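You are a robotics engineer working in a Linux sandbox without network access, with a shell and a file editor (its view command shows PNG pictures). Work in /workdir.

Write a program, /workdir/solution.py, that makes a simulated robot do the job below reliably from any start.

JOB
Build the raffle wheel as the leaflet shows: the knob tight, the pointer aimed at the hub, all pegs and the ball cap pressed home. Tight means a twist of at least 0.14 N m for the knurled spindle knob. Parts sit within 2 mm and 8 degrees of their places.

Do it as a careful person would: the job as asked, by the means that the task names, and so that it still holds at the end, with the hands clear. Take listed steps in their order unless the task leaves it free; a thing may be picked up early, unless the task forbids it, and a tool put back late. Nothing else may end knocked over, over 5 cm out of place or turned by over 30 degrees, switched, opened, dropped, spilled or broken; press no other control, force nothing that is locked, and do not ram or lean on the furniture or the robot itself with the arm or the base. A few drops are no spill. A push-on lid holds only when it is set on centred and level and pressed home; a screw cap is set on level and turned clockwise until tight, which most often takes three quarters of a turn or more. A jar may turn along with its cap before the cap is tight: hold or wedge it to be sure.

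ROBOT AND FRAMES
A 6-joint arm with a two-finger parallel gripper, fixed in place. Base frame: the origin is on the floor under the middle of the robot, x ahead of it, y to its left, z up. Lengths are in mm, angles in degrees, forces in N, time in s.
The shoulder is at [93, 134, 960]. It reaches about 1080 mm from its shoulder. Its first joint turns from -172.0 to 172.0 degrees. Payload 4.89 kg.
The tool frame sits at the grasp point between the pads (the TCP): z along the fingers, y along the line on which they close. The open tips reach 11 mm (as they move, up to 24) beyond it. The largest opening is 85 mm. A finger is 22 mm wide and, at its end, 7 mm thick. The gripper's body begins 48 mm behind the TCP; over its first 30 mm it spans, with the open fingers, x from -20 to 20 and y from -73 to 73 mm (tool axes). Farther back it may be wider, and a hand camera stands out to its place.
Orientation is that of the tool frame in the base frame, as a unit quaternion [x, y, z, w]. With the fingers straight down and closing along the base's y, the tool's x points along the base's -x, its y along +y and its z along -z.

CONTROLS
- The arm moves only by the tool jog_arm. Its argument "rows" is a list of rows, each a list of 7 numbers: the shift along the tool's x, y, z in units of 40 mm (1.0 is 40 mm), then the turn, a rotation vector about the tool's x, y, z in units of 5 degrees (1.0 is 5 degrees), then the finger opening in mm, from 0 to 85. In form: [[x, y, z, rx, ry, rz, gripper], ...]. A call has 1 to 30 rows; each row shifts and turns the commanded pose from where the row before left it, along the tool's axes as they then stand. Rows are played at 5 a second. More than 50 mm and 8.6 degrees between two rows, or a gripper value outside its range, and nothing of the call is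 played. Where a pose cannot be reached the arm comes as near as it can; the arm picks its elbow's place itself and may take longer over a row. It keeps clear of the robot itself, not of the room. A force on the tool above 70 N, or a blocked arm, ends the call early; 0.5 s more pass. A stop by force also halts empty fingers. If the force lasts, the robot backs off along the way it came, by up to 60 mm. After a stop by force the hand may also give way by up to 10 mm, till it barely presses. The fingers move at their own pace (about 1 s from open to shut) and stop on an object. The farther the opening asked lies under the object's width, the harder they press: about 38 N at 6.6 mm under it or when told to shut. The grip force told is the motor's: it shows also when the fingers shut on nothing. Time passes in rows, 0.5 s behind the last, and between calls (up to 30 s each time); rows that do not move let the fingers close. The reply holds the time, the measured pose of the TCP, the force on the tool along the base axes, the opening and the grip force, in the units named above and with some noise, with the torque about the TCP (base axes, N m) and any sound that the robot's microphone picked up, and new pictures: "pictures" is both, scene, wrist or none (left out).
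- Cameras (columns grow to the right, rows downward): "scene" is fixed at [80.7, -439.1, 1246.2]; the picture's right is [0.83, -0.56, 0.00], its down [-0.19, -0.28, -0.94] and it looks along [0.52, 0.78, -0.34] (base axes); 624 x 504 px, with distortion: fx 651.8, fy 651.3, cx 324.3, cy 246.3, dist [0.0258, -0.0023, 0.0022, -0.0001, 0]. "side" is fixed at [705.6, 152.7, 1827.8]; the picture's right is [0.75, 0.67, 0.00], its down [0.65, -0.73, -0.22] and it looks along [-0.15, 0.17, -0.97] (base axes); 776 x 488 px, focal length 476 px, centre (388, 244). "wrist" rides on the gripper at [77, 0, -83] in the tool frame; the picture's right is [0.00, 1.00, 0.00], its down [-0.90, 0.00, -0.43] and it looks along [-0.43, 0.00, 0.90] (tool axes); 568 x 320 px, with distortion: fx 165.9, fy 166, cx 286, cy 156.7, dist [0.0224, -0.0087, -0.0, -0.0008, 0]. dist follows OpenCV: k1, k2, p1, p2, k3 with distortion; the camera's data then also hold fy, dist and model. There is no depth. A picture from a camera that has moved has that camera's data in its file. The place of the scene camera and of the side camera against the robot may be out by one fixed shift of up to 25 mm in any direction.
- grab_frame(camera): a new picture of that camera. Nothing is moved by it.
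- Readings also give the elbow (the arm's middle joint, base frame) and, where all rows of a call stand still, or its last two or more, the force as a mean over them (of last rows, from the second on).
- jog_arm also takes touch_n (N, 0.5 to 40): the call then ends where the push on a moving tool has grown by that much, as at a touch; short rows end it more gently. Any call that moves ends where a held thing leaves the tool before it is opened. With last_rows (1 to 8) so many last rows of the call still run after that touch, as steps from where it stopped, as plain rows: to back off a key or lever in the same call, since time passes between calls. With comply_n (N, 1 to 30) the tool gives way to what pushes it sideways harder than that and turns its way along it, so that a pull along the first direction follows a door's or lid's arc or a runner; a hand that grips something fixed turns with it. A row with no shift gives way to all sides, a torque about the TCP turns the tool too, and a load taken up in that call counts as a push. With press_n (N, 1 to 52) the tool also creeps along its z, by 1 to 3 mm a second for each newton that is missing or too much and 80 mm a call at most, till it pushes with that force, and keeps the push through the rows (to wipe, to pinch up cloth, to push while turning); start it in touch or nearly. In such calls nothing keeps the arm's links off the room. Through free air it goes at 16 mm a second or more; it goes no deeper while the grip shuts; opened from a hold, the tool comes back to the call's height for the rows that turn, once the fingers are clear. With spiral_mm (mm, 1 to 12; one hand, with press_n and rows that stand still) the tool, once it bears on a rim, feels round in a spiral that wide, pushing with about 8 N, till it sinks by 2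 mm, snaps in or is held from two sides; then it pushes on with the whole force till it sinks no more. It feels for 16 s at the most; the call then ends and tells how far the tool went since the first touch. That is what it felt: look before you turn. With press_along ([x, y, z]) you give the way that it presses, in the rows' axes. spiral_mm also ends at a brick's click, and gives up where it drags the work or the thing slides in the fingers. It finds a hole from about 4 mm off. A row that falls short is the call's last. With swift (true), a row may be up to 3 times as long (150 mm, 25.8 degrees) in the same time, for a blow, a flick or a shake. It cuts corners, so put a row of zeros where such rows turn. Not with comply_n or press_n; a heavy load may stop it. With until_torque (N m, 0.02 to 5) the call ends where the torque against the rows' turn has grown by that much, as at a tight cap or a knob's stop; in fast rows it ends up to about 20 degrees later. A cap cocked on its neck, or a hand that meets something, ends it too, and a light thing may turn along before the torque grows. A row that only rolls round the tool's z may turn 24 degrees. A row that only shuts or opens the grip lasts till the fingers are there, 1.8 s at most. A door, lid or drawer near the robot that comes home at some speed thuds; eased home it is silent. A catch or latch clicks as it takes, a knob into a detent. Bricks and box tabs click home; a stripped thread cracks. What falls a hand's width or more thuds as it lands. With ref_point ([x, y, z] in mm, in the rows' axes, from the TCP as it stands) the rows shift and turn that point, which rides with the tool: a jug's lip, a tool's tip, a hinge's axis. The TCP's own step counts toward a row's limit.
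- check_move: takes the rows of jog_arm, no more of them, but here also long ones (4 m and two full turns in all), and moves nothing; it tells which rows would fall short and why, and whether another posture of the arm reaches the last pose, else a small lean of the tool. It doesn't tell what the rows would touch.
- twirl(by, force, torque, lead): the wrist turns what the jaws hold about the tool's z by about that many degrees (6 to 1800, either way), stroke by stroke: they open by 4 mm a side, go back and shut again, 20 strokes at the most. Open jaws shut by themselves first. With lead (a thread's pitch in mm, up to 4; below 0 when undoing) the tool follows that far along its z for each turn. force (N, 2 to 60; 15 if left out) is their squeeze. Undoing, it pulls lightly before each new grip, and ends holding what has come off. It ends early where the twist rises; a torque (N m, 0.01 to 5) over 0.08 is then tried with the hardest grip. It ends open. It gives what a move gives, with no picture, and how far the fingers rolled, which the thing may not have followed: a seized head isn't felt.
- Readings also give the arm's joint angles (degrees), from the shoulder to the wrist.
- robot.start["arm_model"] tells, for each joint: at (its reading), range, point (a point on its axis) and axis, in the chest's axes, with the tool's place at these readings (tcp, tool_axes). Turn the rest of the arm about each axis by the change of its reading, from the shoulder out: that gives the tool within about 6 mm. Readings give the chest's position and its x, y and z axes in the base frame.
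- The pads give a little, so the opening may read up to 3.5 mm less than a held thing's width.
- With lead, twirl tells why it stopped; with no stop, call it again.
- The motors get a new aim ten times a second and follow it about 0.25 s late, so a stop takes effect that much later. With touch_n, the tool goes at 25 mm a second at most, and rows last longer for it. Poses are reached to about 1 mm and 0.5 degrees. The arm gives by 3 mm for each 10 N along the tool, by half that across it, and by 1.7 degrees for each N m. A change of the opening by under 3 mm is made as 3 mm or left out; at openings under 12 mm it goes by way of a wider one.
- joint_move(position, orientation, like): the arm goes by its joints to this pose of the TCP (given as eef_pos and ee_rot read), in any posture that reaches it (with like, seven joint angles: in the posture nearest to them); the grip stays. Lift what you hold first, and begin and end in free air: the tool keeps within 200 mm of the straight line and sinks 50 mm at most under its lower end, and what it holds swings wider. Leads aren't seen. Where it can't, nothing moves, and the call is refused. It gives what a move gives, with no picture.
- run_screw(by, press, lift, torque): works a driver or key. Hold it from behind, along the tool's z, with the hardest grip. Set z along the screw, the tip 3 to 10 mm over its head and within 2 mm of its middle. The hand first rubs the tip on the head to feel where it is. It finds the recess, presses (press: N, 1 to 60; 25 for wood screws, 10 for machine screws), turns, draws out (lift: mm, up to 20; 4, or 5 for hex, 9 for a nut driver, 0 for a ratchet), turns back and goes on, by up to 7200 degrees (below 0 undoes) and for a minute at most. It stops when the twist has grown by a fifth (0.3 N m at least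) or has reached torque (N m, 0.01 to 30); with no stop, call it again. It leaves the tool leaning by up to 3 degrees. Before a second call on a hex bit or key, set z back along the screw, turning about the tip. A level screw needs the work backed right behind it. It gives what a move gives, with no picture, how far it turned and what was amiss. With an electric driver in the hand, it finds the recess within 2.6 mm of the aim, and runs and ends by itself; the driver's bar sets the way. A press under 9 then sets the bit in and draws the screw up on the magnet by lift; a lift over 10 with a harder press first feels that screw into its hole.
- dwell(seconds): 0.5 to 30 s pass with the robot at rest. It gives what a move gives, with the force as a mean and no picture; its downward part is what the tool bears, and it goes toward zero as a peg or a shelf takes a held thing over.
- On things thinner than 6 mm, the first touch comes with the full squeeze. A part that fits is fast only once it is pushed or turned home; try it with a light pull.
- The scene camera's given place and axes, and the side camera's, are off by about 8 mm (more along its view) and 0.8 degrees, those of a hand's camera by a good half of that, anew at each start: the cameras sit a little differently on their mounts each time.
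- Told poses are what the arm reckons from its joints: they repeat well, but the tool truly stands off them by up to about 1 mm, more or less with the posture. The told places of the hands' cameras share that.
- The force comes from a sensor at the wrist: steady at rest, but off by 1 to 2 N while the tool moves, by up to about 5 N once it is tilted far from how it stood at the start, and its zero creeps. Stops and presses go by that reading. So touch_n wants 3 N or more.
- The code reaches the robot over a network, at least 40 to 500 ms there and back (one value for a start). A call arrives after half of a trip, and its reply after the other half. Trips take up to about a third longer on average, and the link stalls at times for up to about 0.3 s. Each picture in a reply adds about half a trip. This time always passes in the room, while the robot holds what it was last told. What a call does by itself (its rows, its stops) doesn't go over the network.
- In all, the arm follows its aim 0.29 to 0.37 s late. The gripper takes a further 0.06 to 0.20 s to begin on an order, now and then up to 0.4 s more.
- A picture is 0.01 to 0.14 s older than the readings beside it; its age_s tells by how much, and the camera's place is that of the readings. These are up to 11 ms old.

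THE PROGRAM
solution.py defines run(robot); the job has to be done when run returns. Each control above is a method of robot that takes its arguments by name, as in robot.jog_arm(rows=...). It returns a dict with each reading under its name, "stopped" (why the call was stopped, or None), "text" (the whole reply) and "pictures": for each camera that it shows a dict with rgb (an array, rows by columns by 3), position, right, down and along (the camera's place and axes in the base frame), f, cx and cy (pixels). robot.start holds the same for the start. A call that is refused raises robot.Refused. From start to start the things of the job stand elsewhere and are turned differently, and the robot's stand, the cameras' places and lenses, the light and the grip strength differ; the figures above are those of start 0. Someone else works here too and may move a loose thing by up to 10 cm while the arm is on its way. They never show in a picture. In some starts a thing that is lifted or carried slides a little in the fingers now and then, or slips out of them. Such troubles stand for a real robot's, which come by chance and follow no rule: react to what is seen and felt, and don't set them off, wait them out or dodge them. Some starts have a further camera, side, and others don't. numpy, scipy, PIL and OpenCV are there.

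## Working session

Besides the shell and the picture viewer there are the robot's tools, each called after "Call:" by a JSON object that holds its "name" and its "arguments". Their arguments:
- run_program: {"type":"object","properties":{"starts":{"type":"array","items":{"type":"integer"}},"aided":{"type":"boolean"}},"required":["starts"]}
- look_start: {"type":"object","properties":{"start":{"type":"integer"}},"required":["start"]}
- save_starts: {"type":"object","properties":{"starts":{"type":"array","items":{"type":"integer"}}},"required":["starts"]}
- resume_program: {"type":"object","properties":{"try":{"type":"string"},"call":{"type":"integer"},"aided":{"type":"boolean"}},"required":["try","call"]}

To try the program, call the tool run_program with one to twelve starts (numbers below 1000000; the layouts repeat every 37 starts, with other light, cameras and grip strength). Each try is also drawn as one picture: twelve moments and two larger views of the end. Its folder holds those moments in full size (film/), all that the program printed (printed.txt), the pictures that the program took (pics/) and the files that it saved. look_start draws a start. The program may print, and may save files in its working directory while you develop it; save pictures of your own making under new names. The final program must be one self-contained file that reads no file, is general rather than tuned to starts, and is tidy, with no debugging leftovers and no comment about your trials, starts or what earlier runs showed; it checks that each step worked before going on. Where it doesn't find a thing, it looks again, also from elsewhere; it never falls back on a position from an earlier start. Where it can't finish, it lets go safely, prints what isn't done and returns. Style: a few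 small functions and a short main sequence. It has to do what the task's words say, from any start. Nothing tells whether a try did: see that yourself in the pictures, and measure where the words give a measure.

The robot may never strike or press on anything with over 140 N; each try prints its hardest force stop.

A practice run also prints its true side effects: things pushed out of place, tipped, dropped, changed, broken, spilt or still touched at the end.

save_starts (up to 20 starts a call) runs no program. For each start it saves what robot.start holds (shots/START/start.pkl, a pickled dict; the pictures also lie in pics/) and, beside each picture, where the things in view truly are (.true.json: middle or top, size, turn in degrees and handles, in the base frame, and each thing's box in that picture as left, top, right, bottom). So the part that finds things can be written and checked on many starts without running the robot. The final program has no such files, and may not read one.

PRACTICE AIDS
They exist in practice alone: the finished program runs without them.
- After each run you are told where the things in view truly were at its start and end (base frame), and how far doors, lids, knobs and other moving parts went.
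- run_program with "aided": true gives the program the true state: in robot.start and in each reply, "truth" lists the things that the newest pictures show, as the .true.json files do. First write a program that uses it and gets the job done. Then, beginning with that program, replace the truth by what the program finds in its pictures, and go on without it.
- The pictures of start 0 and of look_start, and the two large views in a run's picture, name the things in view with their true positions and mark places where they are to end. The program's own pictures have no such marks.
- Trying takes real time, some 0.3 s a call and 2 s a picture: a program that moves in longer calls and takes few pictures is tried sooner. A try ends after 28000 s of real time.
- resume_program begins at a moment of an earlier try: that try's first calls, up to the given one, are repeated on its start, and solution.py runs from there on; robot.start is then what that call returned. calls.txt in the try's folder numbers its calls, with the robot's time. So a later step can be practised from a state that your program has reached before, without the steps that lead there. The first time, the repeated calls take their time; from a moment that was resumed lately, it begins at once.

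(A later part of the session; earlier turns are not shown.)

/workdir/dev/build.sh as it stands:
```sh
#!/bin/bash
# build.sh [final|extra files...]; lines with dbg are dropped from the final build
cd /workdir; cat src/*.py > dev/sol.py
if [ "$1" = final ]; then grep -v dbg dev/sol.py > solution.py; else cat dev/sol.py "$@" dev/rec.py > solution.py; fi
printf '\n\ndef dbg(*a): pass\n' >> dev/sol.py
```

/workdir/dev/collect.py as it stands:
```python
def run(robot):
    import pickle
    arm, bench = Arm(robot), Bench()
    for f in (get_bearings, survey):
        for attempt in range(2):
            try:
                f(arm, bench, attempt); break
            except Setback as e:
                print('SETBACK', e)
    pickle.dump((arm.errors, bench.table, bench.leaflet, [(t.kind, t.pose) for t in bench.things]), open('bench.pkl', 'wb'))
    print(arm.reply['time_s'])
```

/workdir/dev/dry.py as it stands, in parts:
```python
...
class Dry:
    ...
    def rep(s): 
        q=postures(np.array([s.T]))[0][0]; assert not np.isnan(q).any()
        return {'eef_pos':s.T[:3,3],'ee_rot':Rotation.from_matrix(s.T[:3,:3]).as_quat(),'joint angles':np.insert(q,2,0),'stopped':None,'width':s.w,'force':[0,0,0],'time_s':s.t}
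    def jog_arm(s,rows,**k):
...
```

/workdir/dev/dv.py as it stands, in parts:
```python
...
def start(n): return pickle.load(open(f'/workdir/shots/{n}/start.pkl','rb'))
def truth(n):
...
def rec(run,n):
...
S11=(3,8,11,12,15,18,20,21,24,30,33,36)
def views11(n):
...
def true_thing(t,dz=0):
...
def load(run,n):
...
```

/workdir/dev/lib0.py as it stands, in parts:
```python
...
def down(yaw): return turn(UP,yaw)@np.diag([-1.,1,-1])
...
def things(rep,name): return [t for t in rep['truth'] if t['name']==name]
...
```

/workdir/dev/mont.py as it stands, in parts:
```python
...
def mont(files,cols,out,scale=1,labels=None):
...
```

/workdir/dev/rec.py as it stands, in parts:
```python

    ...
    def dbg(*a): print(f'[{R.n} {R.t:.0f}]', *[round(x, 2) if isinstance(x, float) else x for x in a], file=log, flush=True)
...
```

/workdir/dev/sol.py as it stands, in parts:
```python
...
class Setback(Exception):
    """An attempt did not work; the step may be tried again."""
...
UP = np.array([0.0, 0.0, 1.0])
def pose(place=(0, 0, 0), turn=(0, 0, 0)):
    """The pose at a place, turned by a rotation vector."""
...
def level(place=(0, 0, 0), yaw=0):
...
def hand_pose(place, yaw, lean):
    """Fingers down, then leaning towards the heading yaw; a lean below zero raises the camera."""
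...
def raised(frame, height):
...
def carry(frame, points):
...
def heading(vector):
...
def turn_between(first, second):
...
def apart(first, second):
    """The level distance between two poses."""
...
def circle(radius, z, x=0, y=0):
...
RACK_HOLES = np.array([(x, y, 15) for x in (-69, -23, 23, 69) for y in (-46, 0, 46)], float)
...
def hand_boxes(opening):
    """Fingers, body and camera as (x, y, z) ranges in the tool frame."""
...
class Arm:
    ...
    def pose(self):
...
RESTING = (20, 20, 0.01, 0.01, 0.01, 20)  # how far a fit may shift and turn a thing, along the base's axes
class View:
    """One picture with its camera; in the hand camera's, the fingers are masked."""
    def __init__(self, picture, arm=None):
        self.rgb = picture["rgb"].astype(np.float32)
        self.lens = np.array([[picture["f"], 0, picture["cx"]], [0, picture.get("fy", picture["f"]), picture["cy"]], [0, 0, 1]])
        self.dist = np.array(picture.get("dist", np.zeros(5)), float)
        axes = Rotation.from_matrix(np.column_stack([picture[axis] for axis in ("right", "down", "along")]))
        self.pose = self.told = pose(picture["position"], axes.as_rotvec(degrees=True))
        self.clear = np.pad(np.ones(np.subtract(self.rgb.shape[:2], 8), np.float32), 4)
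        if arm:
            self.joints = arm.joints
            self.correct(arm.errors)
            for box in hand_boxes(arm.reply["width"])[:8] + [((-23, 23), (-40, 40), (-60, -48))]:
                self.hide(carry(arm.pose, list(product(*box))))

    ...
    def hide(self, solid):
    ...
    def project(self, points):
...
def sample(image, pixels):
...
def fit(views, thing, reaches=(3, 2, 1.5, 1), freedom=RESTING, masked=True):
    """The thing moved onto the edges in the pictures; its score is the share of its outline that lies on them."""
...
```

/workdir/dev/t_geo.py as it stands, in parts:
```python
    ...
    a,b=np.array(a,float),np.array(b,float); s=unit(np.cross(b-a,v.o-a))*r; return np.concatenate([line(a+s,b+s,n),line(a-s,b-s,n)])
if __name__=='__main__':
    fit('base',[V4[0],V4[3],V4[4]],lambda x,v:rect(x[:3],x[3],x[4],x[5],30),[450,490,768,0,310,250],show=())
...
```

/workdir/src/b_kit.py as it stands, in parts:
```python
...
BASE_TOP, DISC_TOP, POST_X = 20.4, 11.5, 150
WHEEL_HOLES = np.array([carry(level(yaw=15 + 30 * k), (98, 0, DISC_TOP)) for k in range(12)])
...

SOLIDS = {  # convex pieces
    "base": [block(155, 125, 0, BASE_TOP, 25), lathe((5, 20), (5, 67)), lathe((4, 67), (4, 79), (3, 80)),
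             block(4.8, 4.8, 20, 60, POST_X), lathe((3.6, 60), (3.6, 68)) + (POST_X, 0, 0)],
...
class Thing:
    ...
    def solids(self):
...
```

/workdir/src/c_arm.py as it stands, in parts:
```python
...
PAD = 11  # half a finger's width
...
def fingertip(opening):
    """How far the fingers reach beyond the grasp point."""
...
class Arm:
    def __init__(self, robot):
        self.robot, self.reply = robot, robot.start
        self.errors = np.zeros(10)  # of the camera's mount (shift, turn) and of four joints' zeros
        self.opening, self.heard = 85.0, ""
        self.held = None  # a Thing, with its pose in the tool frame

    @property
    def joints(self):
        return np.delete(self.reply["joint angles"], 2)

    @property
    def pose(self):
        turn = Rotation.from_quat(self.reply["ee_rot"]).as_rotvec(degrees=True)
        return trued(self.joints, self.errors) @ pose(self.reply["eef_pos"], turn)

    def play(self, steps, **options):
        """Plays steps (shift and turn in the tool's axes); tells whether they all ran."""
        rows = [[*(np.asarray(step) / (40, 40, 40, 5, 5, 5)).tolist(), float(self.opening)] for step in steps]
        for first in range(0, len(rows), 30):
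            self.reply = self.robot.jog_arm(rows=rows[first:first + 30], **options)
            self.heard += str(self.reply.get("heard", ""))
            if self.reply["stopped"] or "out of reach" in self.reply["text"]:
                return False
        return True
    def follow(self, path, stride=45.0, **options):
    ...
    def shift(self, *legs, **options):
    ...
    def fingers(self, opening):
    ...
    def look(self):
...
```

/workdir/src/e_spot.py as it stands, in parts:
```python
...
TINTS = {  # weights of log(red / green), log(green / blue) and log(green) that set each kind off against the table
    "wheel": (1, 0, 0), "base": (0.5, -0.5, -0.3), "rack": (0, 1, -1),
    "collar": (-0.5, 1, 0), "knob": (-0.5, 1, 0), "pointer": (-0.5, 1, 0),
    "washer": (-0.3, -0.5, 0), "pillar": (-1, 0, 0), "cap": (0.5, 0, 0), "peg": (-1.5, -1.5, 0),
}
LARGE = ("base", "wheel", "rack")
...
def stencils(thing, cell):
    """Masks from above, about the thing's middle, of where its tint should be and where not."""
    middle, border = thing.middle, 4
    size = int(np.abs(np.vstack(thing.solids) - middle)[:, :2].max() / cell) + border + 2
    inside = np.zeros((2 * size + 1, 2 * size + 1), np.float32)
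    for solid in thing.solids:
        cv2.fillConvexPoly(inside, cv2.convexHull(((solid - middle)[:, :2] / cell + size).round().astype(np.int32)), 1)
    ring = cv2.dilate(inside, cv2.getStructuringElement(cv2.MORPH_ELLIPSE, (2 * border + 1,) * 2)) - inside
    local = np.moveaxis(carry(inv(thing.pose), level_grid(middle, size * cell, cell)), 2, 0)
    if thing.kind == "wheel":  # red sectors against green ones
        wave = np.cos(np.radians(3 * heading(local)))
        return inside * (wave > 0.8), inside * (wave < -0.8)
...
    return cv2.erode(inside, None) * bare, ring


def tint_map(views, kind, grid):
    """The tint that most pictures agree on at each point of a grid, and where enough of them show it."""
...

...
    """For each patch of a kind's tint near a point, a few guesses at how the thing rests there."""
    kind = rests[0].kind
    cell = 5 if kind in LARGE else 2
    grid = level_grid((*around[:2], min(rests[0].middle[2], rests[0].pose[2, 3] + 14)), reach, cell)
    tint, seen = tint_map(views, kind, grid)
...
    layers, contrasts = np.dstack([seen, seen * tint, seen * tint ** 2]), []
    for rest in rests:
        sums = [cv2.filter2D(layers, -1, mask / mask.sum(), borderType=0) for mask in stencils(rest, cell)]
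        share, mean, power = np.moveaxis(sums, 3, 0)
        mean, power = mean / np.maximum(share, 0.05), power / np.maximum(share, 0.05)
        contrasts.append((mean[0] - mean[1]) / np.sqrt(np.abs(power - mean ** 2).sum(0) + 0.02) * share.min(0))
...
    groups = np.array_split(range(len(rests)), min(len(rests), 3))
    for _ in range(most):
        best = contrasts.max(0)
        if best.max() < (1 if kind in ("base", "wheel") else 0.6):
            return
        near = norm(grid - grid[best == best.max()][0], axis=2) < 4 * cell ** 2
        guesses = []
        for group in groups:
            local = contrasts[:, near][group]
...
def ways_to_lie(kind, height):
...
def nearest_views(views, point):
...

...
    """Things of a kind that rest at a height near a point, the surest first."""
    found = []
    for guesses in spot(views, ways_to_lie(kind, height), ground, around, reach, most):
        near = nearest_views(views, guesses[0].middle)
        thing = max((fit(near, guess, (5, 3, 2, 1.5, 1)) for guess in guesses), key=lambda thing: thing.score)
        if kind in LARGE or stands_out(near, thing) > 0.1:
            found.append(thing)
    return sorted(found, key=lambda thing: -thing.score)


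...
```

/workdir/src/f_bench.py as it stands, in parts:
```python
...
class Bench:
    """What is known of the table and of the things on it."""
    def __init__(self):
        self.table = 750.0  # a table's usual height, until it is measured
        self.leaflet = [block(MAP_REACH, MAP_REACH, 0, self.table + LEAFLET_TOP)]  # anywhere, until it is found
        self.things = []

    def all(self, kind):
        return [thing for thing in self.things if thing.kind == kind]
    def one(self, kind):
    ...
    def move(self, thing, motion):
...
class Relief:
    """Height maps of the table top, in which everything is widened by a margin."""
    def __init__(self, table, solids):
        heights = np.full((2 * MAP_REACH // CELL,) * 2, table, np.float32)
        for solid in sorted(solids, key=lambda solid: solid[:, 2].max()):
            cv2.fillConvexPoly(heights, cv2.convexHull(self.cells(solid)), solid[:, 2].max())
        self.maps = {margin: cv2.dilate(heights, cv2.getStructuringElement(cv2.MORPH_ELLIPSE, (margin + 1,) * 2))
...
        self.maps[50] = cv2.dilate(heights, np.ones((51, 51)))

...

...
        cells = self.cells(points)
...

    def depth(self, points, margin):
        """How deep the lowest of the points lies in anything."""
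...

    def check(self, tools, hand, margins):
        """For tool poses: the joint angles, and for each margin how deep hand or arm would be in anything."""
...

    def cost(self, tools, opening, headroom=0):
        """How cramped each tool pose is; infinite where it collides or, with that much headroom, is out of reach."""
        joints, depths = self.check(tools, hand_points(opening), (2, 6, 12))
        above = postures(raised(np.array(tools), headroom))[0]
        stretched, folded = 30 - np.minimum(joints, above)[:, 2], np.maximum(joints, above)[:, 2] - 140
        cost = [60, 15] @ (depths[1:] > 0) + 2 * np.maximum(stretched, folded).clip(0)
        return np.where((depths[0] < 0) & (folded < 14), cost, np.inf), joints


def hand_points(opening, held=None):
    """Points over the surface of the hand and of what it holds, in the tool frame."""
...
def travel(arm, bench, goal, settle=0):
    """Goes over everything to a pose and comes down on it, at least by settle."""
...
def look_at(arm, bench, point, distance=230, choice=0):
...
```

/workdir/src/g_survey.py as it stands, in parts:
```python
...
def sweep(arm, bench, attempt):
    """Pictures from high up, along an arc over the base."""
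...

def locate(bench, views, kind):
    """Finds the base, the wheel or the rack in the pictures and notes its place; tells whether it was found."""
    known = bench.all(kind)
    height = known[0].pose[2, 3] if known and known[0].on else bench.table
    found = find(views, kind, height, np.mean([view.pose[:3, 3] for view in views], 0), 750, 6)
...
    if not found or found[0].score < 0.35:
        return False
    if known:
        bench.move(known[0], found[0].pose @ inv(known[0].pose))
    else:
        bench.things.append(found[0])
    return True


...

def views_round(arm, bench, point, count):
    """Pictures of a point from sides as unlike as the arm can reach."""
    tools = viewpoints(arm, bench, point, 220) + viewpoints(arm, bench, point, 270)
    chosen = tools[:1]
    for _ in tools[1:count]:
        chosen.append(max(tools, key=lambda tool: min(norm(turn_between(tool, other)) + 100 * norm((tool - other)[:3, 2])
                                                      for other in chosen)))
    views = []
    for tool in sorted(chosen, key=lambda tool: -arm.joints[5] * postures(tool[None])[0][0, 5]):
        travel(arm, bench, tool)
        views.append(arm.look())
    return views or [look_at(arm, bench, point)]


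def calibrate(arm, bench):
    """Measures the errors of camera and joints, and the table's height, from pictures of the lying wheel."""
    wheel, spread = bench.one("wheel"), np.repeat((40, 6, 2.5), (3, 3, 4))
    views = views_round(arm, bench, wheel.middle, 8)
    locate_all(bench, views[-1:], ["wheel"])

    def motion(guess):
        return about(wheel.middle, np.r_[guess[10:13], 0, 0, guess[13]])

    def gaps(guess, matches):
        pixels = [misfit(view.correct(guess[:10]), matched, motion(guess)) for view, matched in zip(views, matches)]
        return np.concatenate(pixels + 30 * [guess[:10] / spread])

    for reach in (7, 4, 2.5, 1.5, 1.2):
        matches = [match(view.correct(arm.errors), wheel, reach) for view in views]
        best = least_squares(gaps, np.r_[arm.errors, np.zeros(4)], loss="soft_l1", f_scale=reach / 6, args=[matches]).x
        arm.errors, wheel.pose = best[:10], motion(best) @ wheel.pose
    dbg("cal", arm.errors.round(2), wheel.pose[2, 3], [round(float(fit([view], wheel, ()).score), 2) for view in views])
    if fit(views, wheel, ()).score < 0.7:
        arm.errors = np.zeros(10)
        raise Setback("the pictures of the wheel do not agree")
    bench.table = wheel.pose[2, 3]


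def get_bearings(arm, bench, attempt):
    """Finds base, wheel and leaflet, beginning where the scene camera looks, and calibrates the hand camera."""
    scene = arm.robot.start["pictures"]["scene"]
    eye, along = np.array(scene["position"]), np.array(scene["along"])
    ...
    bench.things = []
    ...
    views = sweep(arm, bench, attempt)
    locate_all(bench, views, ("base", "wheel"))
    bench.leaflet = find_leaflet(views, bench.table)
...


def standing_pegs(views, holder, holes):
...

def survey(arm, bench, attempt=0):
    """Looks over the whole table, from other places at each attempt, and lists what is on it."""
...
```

```bash
cd /workdir && python - <<'E'
s=open('src/e_spot.py').read()
s=s.replace('''    inside = cv2.erode(inside, None)
    for x, y, radius in {"base": [(0, 0, 115)], "rack": RACK_HOLES}.get(thing.kind, ()):  # where other parts may be
        inside *= np.hypot(local[0] - x, local[1] - y) > radius
    return inside, ring''','''    bare = norm(local[:2], axis=0) > 115 if thing.kind == "base" else 1  # the wheel may be on it
    return cv2.erode(inside, None) * bare, ring''')
s=s.replace('def spot(views, rests, around, reach, most):','def spot(views, rests, ground, around, reach, most):')
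s=s.replace('''    tint, seen = tint_map(views, kind, grid)
''','''    tint, seen = tint_map(views, kind, grid)
    tint = cv2.medianBlur(tint, 5) if kind in LARGE else tint
    free = np.abs(ground.height(grid, 0) - rests[0].pose[2, 3]) < 3
    seen &= free | (kind not in LARGE)
''')
s=s.replace("    contrasts = np.array(contrasts)\n","    contrasts = np.array(contrasts) * free\n")
s=s.replace('def find(views, kind, height, around, reach, most=3):','def find(views, kind, height, ground, around, reach, most=3):').replace('ways_to_lie(kind, height), around','ways_to_lie(kind, height), ground, around')
open('src/e_spot.py','w').write(s)
s=open('src/f_bench.py').read()
s=s.replace('for margin in (2, 6, 12)}','for margin in (0, 2, 6, 12)}')
s=s.replace('''    def depth(self, points, margin):
        """How deep the lowest of the points lies in anything."""
        cells = self.cells(points)
        return (self.maps[margin][cells[..., 1], cells[..., 0]] - points[..., 2]).max(-1)
''','''    def height(self, points, margin):
        cells = self.cells(points)
        return self.maps[margin][cells[..., 1], cells[..., 0]]

    def depth(self, points, margin):
        """How deep the lowest of the points lies in anything."""
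        return (self.height(points, margin) - points[..., 2]).max(-1)
''')
open('src/f_bench.py','w').write(s)
E
dev/build.sh dev/collect.py; cat > /tmp/t4.py <<'E'
import sys,time; sys.path.insert(0,'dev')
from dv import *
def test(n,V,z,base,leaf):
    s=f'{n} '; G=Relief(z,leaf+base.solids)
    for tint in ((0,1,-.3),(0,1,-1)):
        TINTS['rack']=tint
        s+=' '.join(f"{max(fit(nearest_views(V,g[0].middle),c,(5,3,2,1.5,1)).score for c in g)*100:.0f}" for g in spot(V,ways_to_lie('rack',z),G,base.middle,600,4))+' | '
    print(s)
for n in (37,40,42,53,58,61,64,69):
    V,z,leaf,T=load(12,n); V=[v for v in V if 'survey' in v.stack]; test(n,V[:8],z,T[0],leaf);test(n,V[8:16],z,T[0],leaf)
for n in S11:
    V,z=views11(n); T=[true_thing(t) for t in truth(n)]; test(n,V[:9],z,[t for t in T if t.kind=='base'][0],[])
E
python /tmp/t4.py
```

```text
37 79 21 17 8 | 79 20 5 21 | 
37 80 20 5 9 | 80 6 9 20 | 
40 20 68 25 23 | 20 68 10 19 | 
40 68 18 21 19 | 68 18 11 24 | 
42 22 66 19 20 | 66 22 19 17 | 
42 63 24 22 21 | 63 21 28 24 | 
53 29 16 74 19 | 29 74 15 14 | 
53 23 8 75 14 | 75 13 23 20 | 
58 27 68 44 18 | 27 68 18 44 | 
58 20 69 18 53 | 70 21 26 20 | 
61 72 14 17 18 | 72 17 18 14 | 
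61 72 12 19 16 | 72 19 15 27 | 
64 74 8 37 | 74 18 30 8 | 
64 73 9 37 | 73 18 27 37 | 
69 70 28 38 31 | 34 28 32 28 | 
69 21 73 31 40 | 46 36 25 24 | 
3 65 29 17 | 65 29 41 23 | 
8 71 17 32 21 | 71 32 15 21 | 
11 71 27 13 24 | 71 27 24 13 | 
12 72 35 24 24 | 72 24 24 8 | 
15 41 76 32 36 | 76 41 22 13 | 
18 80 15 38 19 | 80 27 13 16 | 
20 61 12 21 7 | 61 45 21 12 | 
21 64 28 20 | 64 28 22 24 | 
24 28 16 70 17 | 70 28 14 26 | 
30 71 60 41 46 | 71 60 33 37 | 
33 71 22 26 27 | 71 26 22 15 | 
36 28 20 40 35 | 28 18 21 26 | 
```

```bash
cd /workdir && python - <<'E'
s=open('src/e_spot.py').read()
s=s.replace('"rack": (0, 1, -1)','"rack": (0, 1, -0.3)')
open('src/e_spot.py','w').write(s)
s=open('src/b_kit.py').read()
s=s.replace('''
SOLIDS = {''','''ORDER = ["collar", "wheel", "washer", "knob"] + 12 * ["peg"] + ["pillar", "pointer", "cap"]
SEATS = {"collar": (0, 0, 20.4), "wheel": (0, 0, 30.4), "washer": (0, 0, 62.4), "knob": (0, 0, 68),
         "pillar": (POST_X, 0, 20.4), "pointer": (POST_X, 0, 50.4), "cap": (POST_X, 0, 60.4)}
GRIPS = {  # how high on its axis a part is held, how far below that the fingers may reach, and its width there
    "collar": (7, 5.6, 32), "wheel": (24, 10.5, 40), "washer": (4, 2.8, 30), "knob": (11.5, 7, 30),
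    "peg": (28, 12, 12), "pillar": (21, 9, 26), "pointer": (7, 5.6, 26), "cap": (14, 8, 18),
}

SOLIDS = {''')
s=s.replace('''    @property
    def middle(self):''','''    @property
    def lying(self):
        return abs(self.pose[2, 2]) < 0.7

    @property
    def built_in(self):
        return self.on is not None and self.on.kind != "rack"

    @property
    def middle(self):''')
open('src/b_kit.py','w').write(s)
s=open('src/g_survey.py').read()
a=s.index('def locate('); b=s.index('def views_round')
s=s[:a]+'''def locate(bench, views, kind, sure=0.45):
    """Finds the base, the wheel or the rack in the pictures and notes its place; tells whether it was found."""
    known = bench.all(kind)
    found = [fit(nearest_views(views, thing.middle), thing, (5, 3, 2, 1.5, 1)) for thing in known]
    if not found or found[0].score < 0.6:
        height = known[0].pose[2, 3] if known and known[0].on else bench.table
        others = [thing.solids[0] for thing in bench.things if thing.kind in LARGE[:LARGE.index(kind)]]
        found += find(views, kind, height, Relief(height, others), np.mean([view.pose[:3, 3] for view in views], 0), 750, 8)
    dbg(kind, np.array([t.score for t in found]))
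    best = max(found, key=lambda thing: thing.score, default=None)
    if not best or best.score < sure:
        return False
    if known:
        bench.move(known[0], best.pose @ inv(known[0].pose))
    else:
        bench.things.append(best)
    return True


def locate_all(bench, views, kinds, sure=0.45):
    for kind in kinds:
        if not locate(bench, views, kind, sure):
            raise Setback(f"the {kind} was not found")


'''+s[b:]
s=s.replace('locate_all(bench, views, ("base", "wheel"))','locate_all(bench, views, ("base", "wheel"), sure=0.2)')
s=s.replace('locate_all(bench, views[-1:], ["wheel"])','locate_all(bench, views[-1:], ["wheel"], sure=0.35)')
s=s.replace('''    bench.table = wheel.pose[2, 3]
''','''    bench.table = bench.one("base").pose[2, 3] = wheel.pose[2, 3]
''')
a=s.index('def survey(')
s=s[:a]+'''def note_loose_parts(bench, views):
    """Looks on the table, and on what stands on it, for the parts that are not accounted for."""
    large, ground = [bench.one(kind) for kind in LARGE], bench.relief()
    tops = [(bench.table, large[0].middle, 750)] + [(thing.solids[0][:, 2].max(), thing.middle, 200) for thing in large]
    for kind in ("collar", "pointer", "pillar", "knob", "washer", "cap", "peg"):  # the least mistakable first
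        missing = ORDER.count(kind) - len(bench.all(kind))
        found = [thing for height, middle, reach in tops if missing
                 for thing in find(views, kind, height, ground, middle, reach, 2 if reach < 300 else 4 + 2 * missing)]
        dbg(kind, missing, np.sort([t.score for t in found])[::-1][:missing + 2])
        for thing in sorted(found, key=lambda thing: -thing.score):
            alone = all(norm(thing.middle - other.middle) > 15 for other in bench.things)
            if alone and thing.score > 0.45 and len(bench.all(kind)) < ORDER.count(kind):
                bench.things.append(thing)


def survey(arm, bench, attempt):
    """Looks over the whole table, from other places at each attempt, and lists what is on it."""
    views = sweep(arm, bench, attempt)
    locate_all(bench, views, LARGE)
    base, wheel, rack = map(bench.one, LARGE)
    row = heading(rack.middle - base.middle) + 25 * attempt
    for thing, radius, angles in ((rack, 150, (-144, -72, 0, 72, 144)), (base, 190, (90, 230, 290))):
        views += [look_at(arm, bench, carry(level(thing.middle, row + angle), (radius, 0, 0))) for angle in angles]
    close = views_round(arm, bench, base.middle, 3)
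    locate_all(bench, close, ["base", "wheel"] if wheel.on else ["base"])
    views += close
    bench.things = [thing for thing in bench.things if thing.kind in LARGE or thing.on is base]
    bench.things += standing_pegs(views, rack, RACK_HOLES) + (standing_pegs(views, wheel, WHEEL_HOLES) if wheel.on else [])
    note_loose_parts(bench, views)
    dbg_bench(arm, bench)


'''
open('src/g_survey.py','w').write(s)
s=open('src/f_bench.py').read()
s=s.replace("cv2.convexHull(self.cells(solid)), solid[:, 2].max())","cv2.convexHull(self.cells(solid)), max(solid[:, 2].max(), table))")
s=s.replace("def cost(self, tools, opening, headroom=0):","def cost(self, tools, opening, headroom=0, held=None):").replace("hand_points(opening), (2, 6, 12)","hand_points(opening, held), (2, 6, 12)")
open('src/f_bench.py','w').write(s)
s=open('dev/rec.py').read()
s+='''

def dbg_bench(arm, bench, count=[0]):
    import pickle
    data = (arm.errors, bench.table, bench.leaflet, [(t.kind, t.pose, t.score, t.on and t.on.kind) for t in bench.things])
    pickle.dump(data, open(f'bench{count[0] or ""}.pkl', 'wb')); count[0] += 1
'''
open('dev/rec.py','w').write(s)
s=open('dev/build.sh').read().replace("def dbg(*a): pass","def dbg(*a): pass\\ndbg_bench = dbg"); open('dev/build.sh','w').write(s)
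E
cat > src/h_plan.py <<'E'
# ---------------------------------------------------------------- choosing a grip

SLACK = 12  # by how much the open fingers are wider than the part
CHANCE = np.random.default_rng(0)  # so that a second attempt differs from the first


def symmetry(kind):
    """The turns about its axis that leave a part as good as it was."""
    return [level(yaw=yaw) for yaw in range(0, 360, {"pointer": 360, "pillar": 90, "wheel": 30}.get(kind, 15))]


def grasps(part, lean):
    """Tool poses that hold a part in the lowest corner of the pads."""
    along, room, width = GRIPS[part.kind]
    if part.lying:
        yaws, room = heading(part.pose[:, 2]) + np.array([0, 180]), min(room, width / 2 - 1.2)
    else:
        yaws = heading(part.pose[:, 0]) + np.arange(0, 360, {"pointer": 180, "pillar": 90}.get(part.kind, 15))
    sin, cos = abs(np.sin(np.radians(lean))), np.cos(np.radians(lean))
    inset = min(PAD, room / (2 * sin + 1e-9))
    in_pad = np.array([np.sign(lean) * (PAD - inset), 0, fingertip(width) - (room - inset * sin) / cos])
    return np.array([hand_pose(carry(part.pose, UP * along), yaw, lean) @ pose(-in_pad) for yaw in yaws])


def awkwardness(relief, kind, tools):
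    """Besides being cramped, a tool pose is awkward when the camera gets a flat view of the fingertips."""
    cost, joints = relief.cost(tools, GRIPS[kind][2] + SLACK, 70)
    return cost + 60 * np.abs(tools[:, 2, 0] - 0.25) + CHANCE.uniform(0, 6, len(tools)), np.nan_to_num(joints)


def best_grip(arm, relief, part, goals, upright=False):
    """The cost, the tool's pose on the part and the goal's number for the easiest way to take it to a goal."""
    options = [(np.inf, None, None)]
    for lean in [0] if upright else range(-45, 46, 15):
        tools = grasps(part, lean)
        costs, joints = awkwardness(relief, part.kind, tools)
        costs += 0.1 * np.abs(joints - arm.joints).max(1)
        for pick in np.argsort(costs)[:2]:
            if costs[pick] < min(option[0] for option in options):
                grip = inv(part.pose) @ tools[pick]
                totals, ends = awkwardness(relief, part.kind, goals @ grip)
                totals += costs[pick] + 0.1 * np.abs(ends - joints[pick]).max(1)
                options.append((totals.min(), grip, totals.argmin()))
    return min(options, key=lambda option: option[0])


def homes(bench, kind):
    """What a kind is fitted to, and the poses on that in which it is home."""
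    if kind != "peg":
        return bench.one("base"), pose(SEATS[kind]) @ symmetry(kind)
    wheel = bench.one("wheel")
    seats = [pose(hole - 9 * UP) for hole in WHEEL_HOLES]
    empty = [seat for seat in seats if all(apart(peg.pose, wheel.pose @ seat) > 20 for peg in bench.all(kind) if peg.on is wheel)]
    return wheel, np.vstack([seat @ symmetry(kind) for seat in empty])


def best_stopover(arm, bench, part, goals):
    """Grip and resting pose that bring a part to where it can be taken home; it rests where something lay before."""
    relief, options = bench.relief(without=part), [(np.inf, None, None)]
    for place, yaw in product([part.middle, *bench.vacated], range(0, 360, 45)):
        rest = level(place * (1, 1, 0), yaw) @ pose(-part.middle * (1, 1, 0)) @ part.pose
        resting = Thing(part.kind, raised(rest, bench.table - np.vstack(Thing(part.kind, rest).solids)[:, 2].min()))
        if not part.on and relief.depth(np.vstack(resting.solids), 12) < 1:
            cost, grip, _ = best_grip(arm, relief, part, resting.pose[None])
            if cost < min(option[0] for option in options):
                options.append((cost + best_grip(arm, relief, resting, goals, part.kind == "knob")[0], grip, resting.pose))
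    return min(options, key=lambda option: option[0])


E
cat > src/i_handle.py <<'E'
# ---------------------------------------------------------------- handling parts

def hide_others(bench, view, thing):
    """Masks what stands higher than a thing's foot and nearer to the camera, or on it."""
    eye = view.pose[:3, 3]
    for other in bench.things:
        if other.on is thing or other not in (thing, thing.on) and norm(other.middle - eye) < norm(thing.middle - eye):
            for solid in other.solids:
                if solid[:, 2].max() > thing.solids[0][:, 2].max() - 3:
                    view.hide(solid)
    return view


def refresh(bench, views, thing, freedom=RESTING):
    """Measures a thing anew where it was last seen."""
    views = [hide_others(bench, view, thing) for view in views]
    found = max((fit(views, thing, reaches, freedom) for reaches in ((3, 2, 1.5, 1), (8, 5, 3, 2, 1))), key=lambda thing: thing.score)
    dbg("  refresh", thing.kind, found.score, found.middle - thing.middle, turn_between(thing.pose, found.pose))
    if found.score < 0.4:
        raise Setback(f"the {thing.kind} is not where it was")
    bench.move(thing, found.pose @ inv(thing.pose))


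def lower(arm, tool, force=5, stride=2.5):
    """Goes to a pose, ending early at a touch; returns how far above the pose the tool is."""
    arm.follow([tool], stride, touch_n=force)
    return arm.pose[2, 3] - tool[2, 3]


def reach_for(arm, bench, part, grip):
    """Brings the open fingers round a part, measuring its place twice on the way down."""
    arm.opening, views = GRIPS[part.kind][2] + SLACK, []
    turns = part.lying or part.kind in ("wheel", "pillar", "pointer")
    for height in (70, 30):
        travel(arm, bench, raised(part.pose @ grip, height), settle=0 if views else 6)
        views.append(arm.look())
        refresh(bench, views, part, RESTING[:5] + (20 if turns else 0.01,))
    tool = part.pose @ grip
    if not arm.follow([raised(tool, 25), raised(tool, 6)], 5, touch_n=6) or lower(arm, tool, stride=1.6) > 2:
        raise Setback(f"the fingers met something on their way to the {part.kind}")


def holding(arm):
    return arm.held is not None and abs(arm.reply["width"] - GRIPS[arm.held.kind][2]) < 4


def pick_up(arm, bench, part, grip):
    reach_for(arm, bench, part, grip)
    arm.fingers(0)
    arm.held = Thing(part.kind, inv(arm.pose) @ part.pose)
    arm.held.pose[1, 3] = 0
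    arm.taken_from = part.pose
    dbg("  grip", arm.reply["width"], arm.reply["force"], (arm.pose - part.pose @ grip)[:3, 3])
    if not holding(arm):
        raise Setback(f"the {part.kind} was not gripped")
    bench.things.remove(part)
    if not part.on and part.middle[2] < bench.table + 18:
        bench.vacated.append(part.middle)
    if not arm.shift(UP * 16, stride=6) or not holding(arm):
        raise Setback(f"the {part.kind} did not come along")


def look_past_load(arm):
    """Measures how the part sits in the fingers, and returns the picture with the part masked."""
    view, expected = arm.look(), Thing(arm.held.kind, arm.pose @ arm.held.pose)
    found = fit([view], expected, (4, 2.5, 1.5, 1), (0.6, 0.6, 0.6, 0.3, 0.3, 0.3), masked=expected.kind == "wheel")
    dbg("  in hand", found.score, (found.pose - expected.pose)[:3, 3] @ arm.pose[:3, :3], turn_between(expected.pose, found.pose))
    if not holding(arm):
        raise Setback(f"the {arm.held.kind} slipped out")
    if found.score > 0.4:
        arm.held.pose = inv(arm.pose) @ found.pose
    for solid in found.solids:
        view.hide(solid)
    return view


def vantage(arm, bench, tool, point):
    """The pose nearest to a tool pose from which neither hand nor load hides a point."""
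    view = look_past_load(arm)
    tools = np.array([pose(shift) @ tool for radius in (0, 15, 30, 50, 100, 150, 200) for shift in circle(radius, 0)[::1 + radius // 25]])
    hidden = [1 - sample(view.clear, view.project(carry(arm.pose @ inv(other), point + circle(9, 0)))).mean() for other in tools]
    cost = bench.relief(wary=True).cost(tools, arm.reply["width"], 10, arm.held)[0]
    return tools[np.argmin(cost + 1000 * np.array(hidden) + [apart(tool, other) for other in tools])]


def let_go(arm):
    arm.fingers(min(arm.reply["width"] + SLACK, 85))
    arm.held = None
    arm.shift(UP * 8, UP * 30, stride=12)


def put_down(arm, bench, rest):
    tool = rest @ inv(arm.held.pose)
    travel(arm, bench, raised(tool, 20), settle=6)
    lower(arm, raised(tool, 14))
    lower(arm, raised(tool, -0.5), stride=2)
    bench.things.append(Thing(arm.held.kind, rest))
    let_go(arm)


def slides_on(arm, tool):
    """Lowers a loose part; the knob only goes as far as the thread lets it."""
    return lower(arm, raised(tool, -1), 8 if arm.held.kind == "wheel" else 5) < (10.5 if arm.held.kind == "knob" else 3)


def snaps_in(arm, tool):
    """Presses a peg or the cap, harder if it has gone in part of the way."""
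    arm.heard = ""
    for force in (18, 38):
        short = lower(arm, raised(tool, -20), force, 1.5) - 20
        dbg("   press", force, short, arm.heard, arm.reply["force"])
        if "snap" in arm.heard or short > 4.5:
            break
    return "snap" in arm.heard


def feel_home(arm, tool):
    """Takes the part down to its place; where it catches, it is lifted and tried a little to each side."""
    attempt, step = (snaps_in, 1.4) if arm.held.kind in ("peg", "cap") else (slides_on, 0.7)
    ahead = heading(tool[:, 1]) + 90
    for distance, angle in [(0, 0), *product((step, 2 * step), (0, 180, 60, 240, 120, 300))]:
        aim = pose(carry(level(yaw=ahead + angle), (distance, 0, 0))) @ tool
        height = arm.pose[2, 3] - aim[2, 3]
        arm.follow([raised(arm.pose, 5), raised(aim, height + 6), raised(aim, height + 4)] if distance else [raised(aim, height - 2)])
        done = attempt(arm, aim)
        dbg("   try", distance, angle, done, (arm.pose - aim)[:3, 3], arm.reply["force"])
        if not holding(arm):
            raise Setback(f"the {arm.held.kind} slipped out")
        if done:
            return
    raise Setback(f"the {arm.held.kind} did not go home")


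def tighten(arm):
    for _ in range(6):
        arm.reply = arm.robot.twirl(by=720, force=15, torque=0.2, lead=1.25)
        dbg("   twirl", arm.reply["stopped"], arm.pose[:3, 3])
        if "torque asked" in str(arm.reply["stopped"]):
            return
    raise Setback("the knob did not get tight")


def build_in(arm, bench, holder, seat):
    """Carries the held part over its seat, measures the seat, and fits the part."""
    kind = arm.held.kind
    entry = 9 if kind == "peg" else (68 if seat[0, 3] else 80) - seat[2, 3]  # how far up it first meets its seat
    home = holder.pose @ seat
    above = raised(home @ inv(arm.held.pose), bench.table + 94 - home[2, 3])
    travel(arm, bench, vantage(arm, bench, above, home[:3, 3] + UP * entry), settle=6)
    refresh(bench, [look_past_load(arm)], holder, (20, 20, 0.5, 0.3, 0.3, 20) if kind == "peg" else RESTING)
    travel(arm, bench, raised(holder.pose @ seat @ inv(arm.held.pose), entry + 6), settle=6)
    view = look_past_load(arm)
    if kind == "peg":
        refresh(bench, [view], holder, (20, 20, 0.5, 0.3, 0.3, 20))
    feel_home(arm, holder.pose @ seat @ inv(arm.held.pose))
    if kind == "knob":
        tighten(arm)
    bench.things.append(Thing(kind, holder.pose @ seat, on=holder))
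    let_go(arm)


def advance(arm, bench, kind):
    """Builds in one part of a kind, or lays it where it can be gripped for that. Lying pegs get the easiest holes."""
    holder, seats = homes(bench, kind)
    loose = sorted((part for part in bench.all(kind) if not part.built_in), key=lambda part: (not part.lying, -part.score))
    for part in loose:
        cost, grip, number = best_grip(arm, bench.relief(without=part), part, holder.pose @ seats, kind == "knob")
        dbg(kind, part.middle, "cost", cost)
        if cost < np.inf:
            pick_up(arm, bench, part, grip)
            return build_in(arm, bench, holder, seats[number])
        cost, grip, rest = best_stopover(arm, bench, part, holder.pose @ seats)
        dbg(" stopover", cost)
        if cost < np.inf:
            pick_up(arm, bench, part, grip)
            return put_down(arm, bench, rest)
    raise Setback(f"the {kind} cannot be gripped" if loose else f"no {kind} was found")


E
cat > src/j_main.py <<'E'
# ---------------------------------------------------------------- the job

def steps_left(bench):
    built = [thing.kind for thing in bench.things if thing.built_in]
    return [kind for number, kind in enumerate(ORDER) if ORDER[:number].count(kind) >= built.count(kind)]


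def free_hand(arm, bench):
    """Lays down what the hand holds, and rises."""
    try:
        if holding(arm):
            return put_down(arm, bench, arm.taken_from)
    except Setback as setback:
        print(f"Could not lay the part down: {setback}")
    let_go(arm)


def run(robot):
    arm, bench = Arm(robot), Bench()
    setbacks, surveyed = 0, False
    while steps_left(bench) and setbacks < 6:
        try:
            if not arm.errors.any():
                get_bearings(arm, bench, setbacks)
            if not surveyed:
                survey(arm, bench, setbacks)
                surveyed = True
            advance(arm, bench, steps_left(bench)[0])
        except (Setback, robot.Refused) as setback:
            print(f"Setback: {setback}")
            dbg("SETBACK", setback)
            setbacks, surveyed = setbacks + 1, False
            free_hand(arm, bench)
    arm.shift(UP * 60)
    print(f"Not done: {', '.join(steps_left(bench))}" if steps_left(bench) else "The raffle wheel is built.")
E
python - <<'E'
s=open('/workdir/src/c_arm.py').read()
s=s.replace("        self.held = None  # a Thing, with its pose in the tool frame\n","        self.held = None  # a Thing, with its pose in the tool frame\n        self.taken_from = None\n"); open('/workdir/src/c_arm.py','w').write(s)
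s=open('/workdir/src/f_bench.py').read()
s=s.replace("        self.things = []\n","        self.things = []\n        self.vacated = []  # places on the table where parts lay\n"); open('/workdir/src/f_bench.py','w').write(s)
s=open('/workdir/dev/dry.py').read().replace("'stopped':None,","'stopped':None,'text':'',"); open('/workdir/dev/dry.py','w').write(s)
E
dev/build.sh; cat > /tmp/t4.py <<'E'
import sys,time; sys.path.insert(0,'dev')
from dv import *
out={}
sol.dbg=print
for n in (37,40,53,58,61,69):
    V,z,leaf,T=load(12,n); V=[v for v in V if 'survey' in v.stack][8:]; b=Bench(); b.table=z; b.leaflet=leaf; t0=time.time()
    locate_all(b,V[:8],LARGE); b.things+=standing_pegs(V,b.one('rack'),RACK_HOLES); sol.dbg=lambda *a:None; note_loose_parts(b,V); print(n,len(b.things),time.time()-t0); out[n]=b
pickle.dump(out,open('/tmp/b.pkl','wb'))
E
python /tmp/t4.py
```

```text
base [0.79]
wheel [0.87]
rack [0.8  0.36 0.2  0.18 0.16 0.14 0.09 0.05]
37 17 22.902351140975952
40 20 30.592429161071777
53 17 25.32394289970398
58 19 24.709681034088135
61 20 26.168992280960083
69 20 24.86153769493103
```

```bash
cd /workdir && python - <<'E'
s=open('src/e_spot.py').read()
s=s.replace("    kind = rests[0].kind\n","    kind, foot = rests[0].kind, np.vstack(rests[0].solids)[:, 2].min()\n").replace("rests[0].pose[2, 3] + 14","foot + 14").replace("- rests[0].pose[2, 3]) < 3","- foot) < 3")
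open('src/e_spot.py','w').write(s)
E
dev/build.sh; python -m cProfile -s cumtime /tmp/t4.py | head -40 | cut -c1-150
```

```text
base [0.79]
wheel [0.87]
rack [0.8  0.36 0.2  0.18 0.16 0.14 0.09 0.05]
37 21 25.599529266357422
40 21 28.40361714363098
53 21 25.814098596572876
58 21 24.966599464416504
61 21 25.02734136581421
69 21 24.644609928131104
         33969848 function calls (33952585 primitive calls) in 157.273 seconds

   Ordered by: cumulative time

   ncalls  tottime  percall  cumtime  percall filename:lineno(function)
    513/1    0.005    0.000  157.281  157.281 {built-in method builtins.exec}
        1    0.013    0.013  157.281  157.281 t4.py:1(<module>)
      186    0.036    0.000  152.568    0.820 sol.py:497(find)
        6    0.003    0.000  123.864   20.644 sol.py:784(note_loose_parts)
      659    6.403    0.010  101.206    0.154 sol.py:441(spot)
     3636   65.484    0.018   65.484    0.018 {filter2D}
     1115    0.692    0.001   51.237    0.046 sol.py:382(fit)
5431/4388    0.011    0.000   50.346    0.011 {built-in method builtins.max}
     1516    0.010    0.000   50.290    0.033 sol.py:502(<genexpr>)
    32370    0.531    0.000   37.692    0.001 sol.py:362(match)
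        6    0.000    0.000   29.469    4.912 sol.py:719(locate_all)
       18    0.002    0.000   29.469    1.637 sol.py:700(locate)
   521549   19.171    0.000   29.032    0.000 sol.py:293(project)
    32370    5.667    0.000   26.346    0.001 sol.py:321(outline)
      186    0.622    0.003   21.224    0.114 sol.py:432(tint_map)
     1982    0.070    0.000   16.807    0.008 sol.py:435(<genexpr>)
     1796    0.075    0.000   16.738    0.009 sol.py:305(from_above)
    79380    0.200    0.000    9.174    0.000 sol.py:311(sample)
    32370    3.981    0.000    9.130    0.000 sol.py:349(find_edges)
   193140    0.448    0.000    8.172    0.000 sol.py:372(misfit)
    79380    7.816    0.000    7.816    0.000 {remap}
   819092    7.602    0.000    7.602    0.000 {method 'reduce' of 'numpy.ufunc' objects}
   403545    2.049    0.000    6.399    0.000 _linalg.py:2623(norm)
  1564647    4.580    0.000    4.580    0.000 sol.py:295(<genexpr>)
   192924    0.634    0.000    3.938    0.000 sol.py:377(about)
   391631    0.919    0.000    3.405    0.000 sol.py:25(pose)
```

```bash
cd /workdir && cat > dev/dryjob.py <<'E'
"plans the whole job on recorded benches, with vision and contact stubbed"
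import sys,time; sys.path.insert(0,'/workdir/dev')
from dry import *
def stub():
    def look(arm):
        p=dict(arm.robot.start['pictures']['wrist']); M=arm.pose@inv(Arm(arm.robot).pose)
        for k in ('right','down','along'): p[k]=M[:3,:3]@p[k]
        p['position']=carry(M,p['position']); arm.robot.t+=.4; return View(p,arm)
    Arm.look=look; sol.refresh=lambda *a:None; sol.holding=lambda arm:arm.held is not None; sol.tighten=lambda arm:None
    sol.fit=lambda views,thing,*a,**k:thing
    sol.feel_home=lambda arm,tool:arm.follow([tool],2.5)
    pu=sol.pick_up
    def pick(arm,bench,part,grip):
        t=part.pose@grip; log.append(f"{part.kind[:3]}{'L' if part.lying else ''}{-np.degrees(np.arcsin(t[2,0])):.0f}"); pu(arm,bench,part,grip)
    sol.pick_up=pick
    sol.dbg=lambda *a: log.append(f"{'S' if a[0]==' stopover' else ''}({a[-1]:.0f})") if a[0]==' stopover' or a[0] in GRIPS else None
log=[]
def job(n,b):
    r=Dry(n%37); arm=Arm(r); log.clear(); t0=time.time()
    try:
        for _ in range(40):
            if steps_left(b): advance(arm,b,steps_left(b)[0])
    except Setback as e: log.append(f'SETBACK {e}')
    print(n,f't={r.t:.0f} cpu={time.time()-t0:.0f}',' '.join(log).replace(') ',')'),flush=True)
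def bench(run,n,k=''):
    E,z,leaf,T=pickle.load(open(f'/workdir/runs/{run:03d}_start{n}/bench{k}.pkl','rb')); b=Bench(); b.table=z; b.leaflet=leaf
    b.things=[Thing(*t) for t in T]
    for t in b.things: t.on=t.on and b.one(t.on)
    return b
if __name__=='__main__':
    stub()
    if len(sys.argv)==1:
        for n,b in pickle.load(open('/tmp/b.pkl','rb')).items(): job(n,b)
    for a in sys.argv[1:]:
        for d in sorted(glob.glob(f'/workdir/runs/{a}/bench.pkl')):
            run,n=d.split('/')[-2].split('_start'); job(int(n),bench(int(run),int(n)))
E
timeout 550 python dev/dryjob.py
```

```text
37 t=400 cpu=20 (15)col-15 (12)whe-15 (52)was-30 (41)kno0 (inf)S(inf)(86)pegL0 (inf)S(inf)(125)pegL-45 (inf)S(inf)(195)pegL-45 (inf)S(inf)(inf)S(179)pegL-15 (inf)S(inf)(85)pegL15 (inf)S(inf)(12)peg-15 (inf)S(inf)(15)peg-15 (inf)S(inf)(13)peg-15 (inf)S(inf)(12)peg-15 (inf)S(inf)(19)peg-15 (inf)S(inf)(16)peg-15 (inf)S(inf)(22)peg-15 (inf)S(inf)SETBACK the peg cannot be gripped
40 t=356 cpu=27 (13)col-15 (22)whe-15 (10)was-15 (43)kno0 (inf)S(inf)(inf)S(inf)(inf)S(124)pegL-15 (inf)S(inf)(inf)S(inf)(93)pegL15 (inf)S(inf)(inf)S(inf)(11)peg-15 (inf)S(inf)(inf)S(inf)(7)peg-15 (inf)S(inf)(inf)S(inf)(8)peg-15 (inf)S(inf)(inf)S(inf)(8)peg-15 (inf)S(inf)(inf)S(inf)(10)peg-15 (inf)S(inf)(inf)S(inf)(10)peg-15 (inf)S(inf)(inf)S(inf)(9)peg-15 (inf)S(inf)(inf)S(inf)(9)peg-15 (inf)S(inf)(inf)S(inf)(11)peg-15 (inf)S(inf)(inf)S(inf)SETBACK the peg cannot be gripped
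53 t=472 cpu=10 (8)col-15 (11)whe-15 (10)was-15 (39)kno0 (89)pegL0 (166)pegL0 (94)pegL0 (176)pegL0 (174)pegL15 (10)peg-15 (7)peg-15 (9)peg-15 (11)peg-15 (10)peg-15 (14)peg-15 (14)peg-15 (17)pil-15 (23)poi-15 (9)cap-15
58 t=459 cpu=10 (11)col-15 (74)whe-45 (11)was-15 (44)kno0 (92)pegL15 (99)pegL15 (11)peg-15 (5)peg-15 (7)peg-15 (7)peg-15 (9)peg-15 (12)peg-15 (8)peg-15 (9)peg-15 (14)peg-15 (15)peg-15 (16)pil-15 (19)poi-15 (12)cap-15
61 t=375 cpu=23 (11)col-15 (10)whe-15 (12)was-15 (40)kno0 (83)pegL0 (inf)S(inf)(inf)S(108)pegL-15 (inf)S(inf)(78)pegL0 (inf)S(inf)(16)peg-15 (inf)S(inf)(10)peg-15 (inf)S(inf)(18)peg-15 (inf)S(inf)(10)peg-15 (inf)S(inf)(13)peg-15 (inf)S(inf)(14)peg-15 (inf)S(inf)(10)peg-15 (inf)S(inf)(16)peg-15 (inf)S(inf)(18)peg-15 (inf)S(inf)SETBACK the peg cannot be gripped
69 t=309 cpu=17 (9)col-15 (14)whe-15 (11)was-15 (40)kno0 (inf)S(inf)(inf)S(inf)(100)pegL-30 (inf)S(inf)(inf)S(inf)(inf)S(inf)(12)peg-15 (inf)S(inf)(inf)S(inf)(inf)S(inf)(8)peg-15 (inf)S(inf)(inf)S(inf)(inf)S(inf)(7)peg-15 (inf)S(inf)(inf)S(inf)(inf)S(inf)(7)peg-15 (inf)S(inf)(inf)S(inf)(inf)S(inf)(8)peg-15 (inf)S(inf)(inf)S(inf)(inf)S(inf)(8)peg-15 (inf)S(inf)(inf)S(inf)(inf)S(inf)(8)peg-15 (inf)S(inf)(inf)S(inf)(inf)S(inf)(10)peg-15 (inf)S(inf)(inf)S(inf)(inf)S(inf)SETBACK the peg cannot be gripped
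```

```bash
cd /workdir && cat > /tmp/t5.py <<'E'
import sys,time; sys.path.insert(0,'dev')
from dv import *
ims=[]
for n,b in pickle.load(open('/tmp/b.pkl','rb')).items():
    for p in b.things:
        if p.kind in LARGE: continue
        R=b.relief(without=p)
        if all(R.cost(grasps(p,l),GRIPS[p.kind][2]+12,70)[0].min()>50 for l in range(-45,46,15)):
            im=np.full((360,360,3),255,np.uint8); f=lambda s:cv2.convexHull(((s-p.middle)[:,:2]*3+180).astype(np.int32))
            for t in b.things:
                for s in t.solids: cv2.polylines(im,[f(s)],1,(0,0,0))
            T=grasps(p,0)[0]
            for box in hand_boxes(GRIPS[p.kind][2]+5)[:8]:
                if box[2][1]>0: cv2.polylines(im,[f(carry(T,list(product(*box))))],1,(0,0,255))
            cv2.putText(im,f'{n} {p.middle[:2].round()}',(5,15),0,.5,(255,0,0)); ims.append(im)
mont(ims,5,'/tmp/a.png',.8)
E
python /tmp/t5.py
```

```text
(no output)
```

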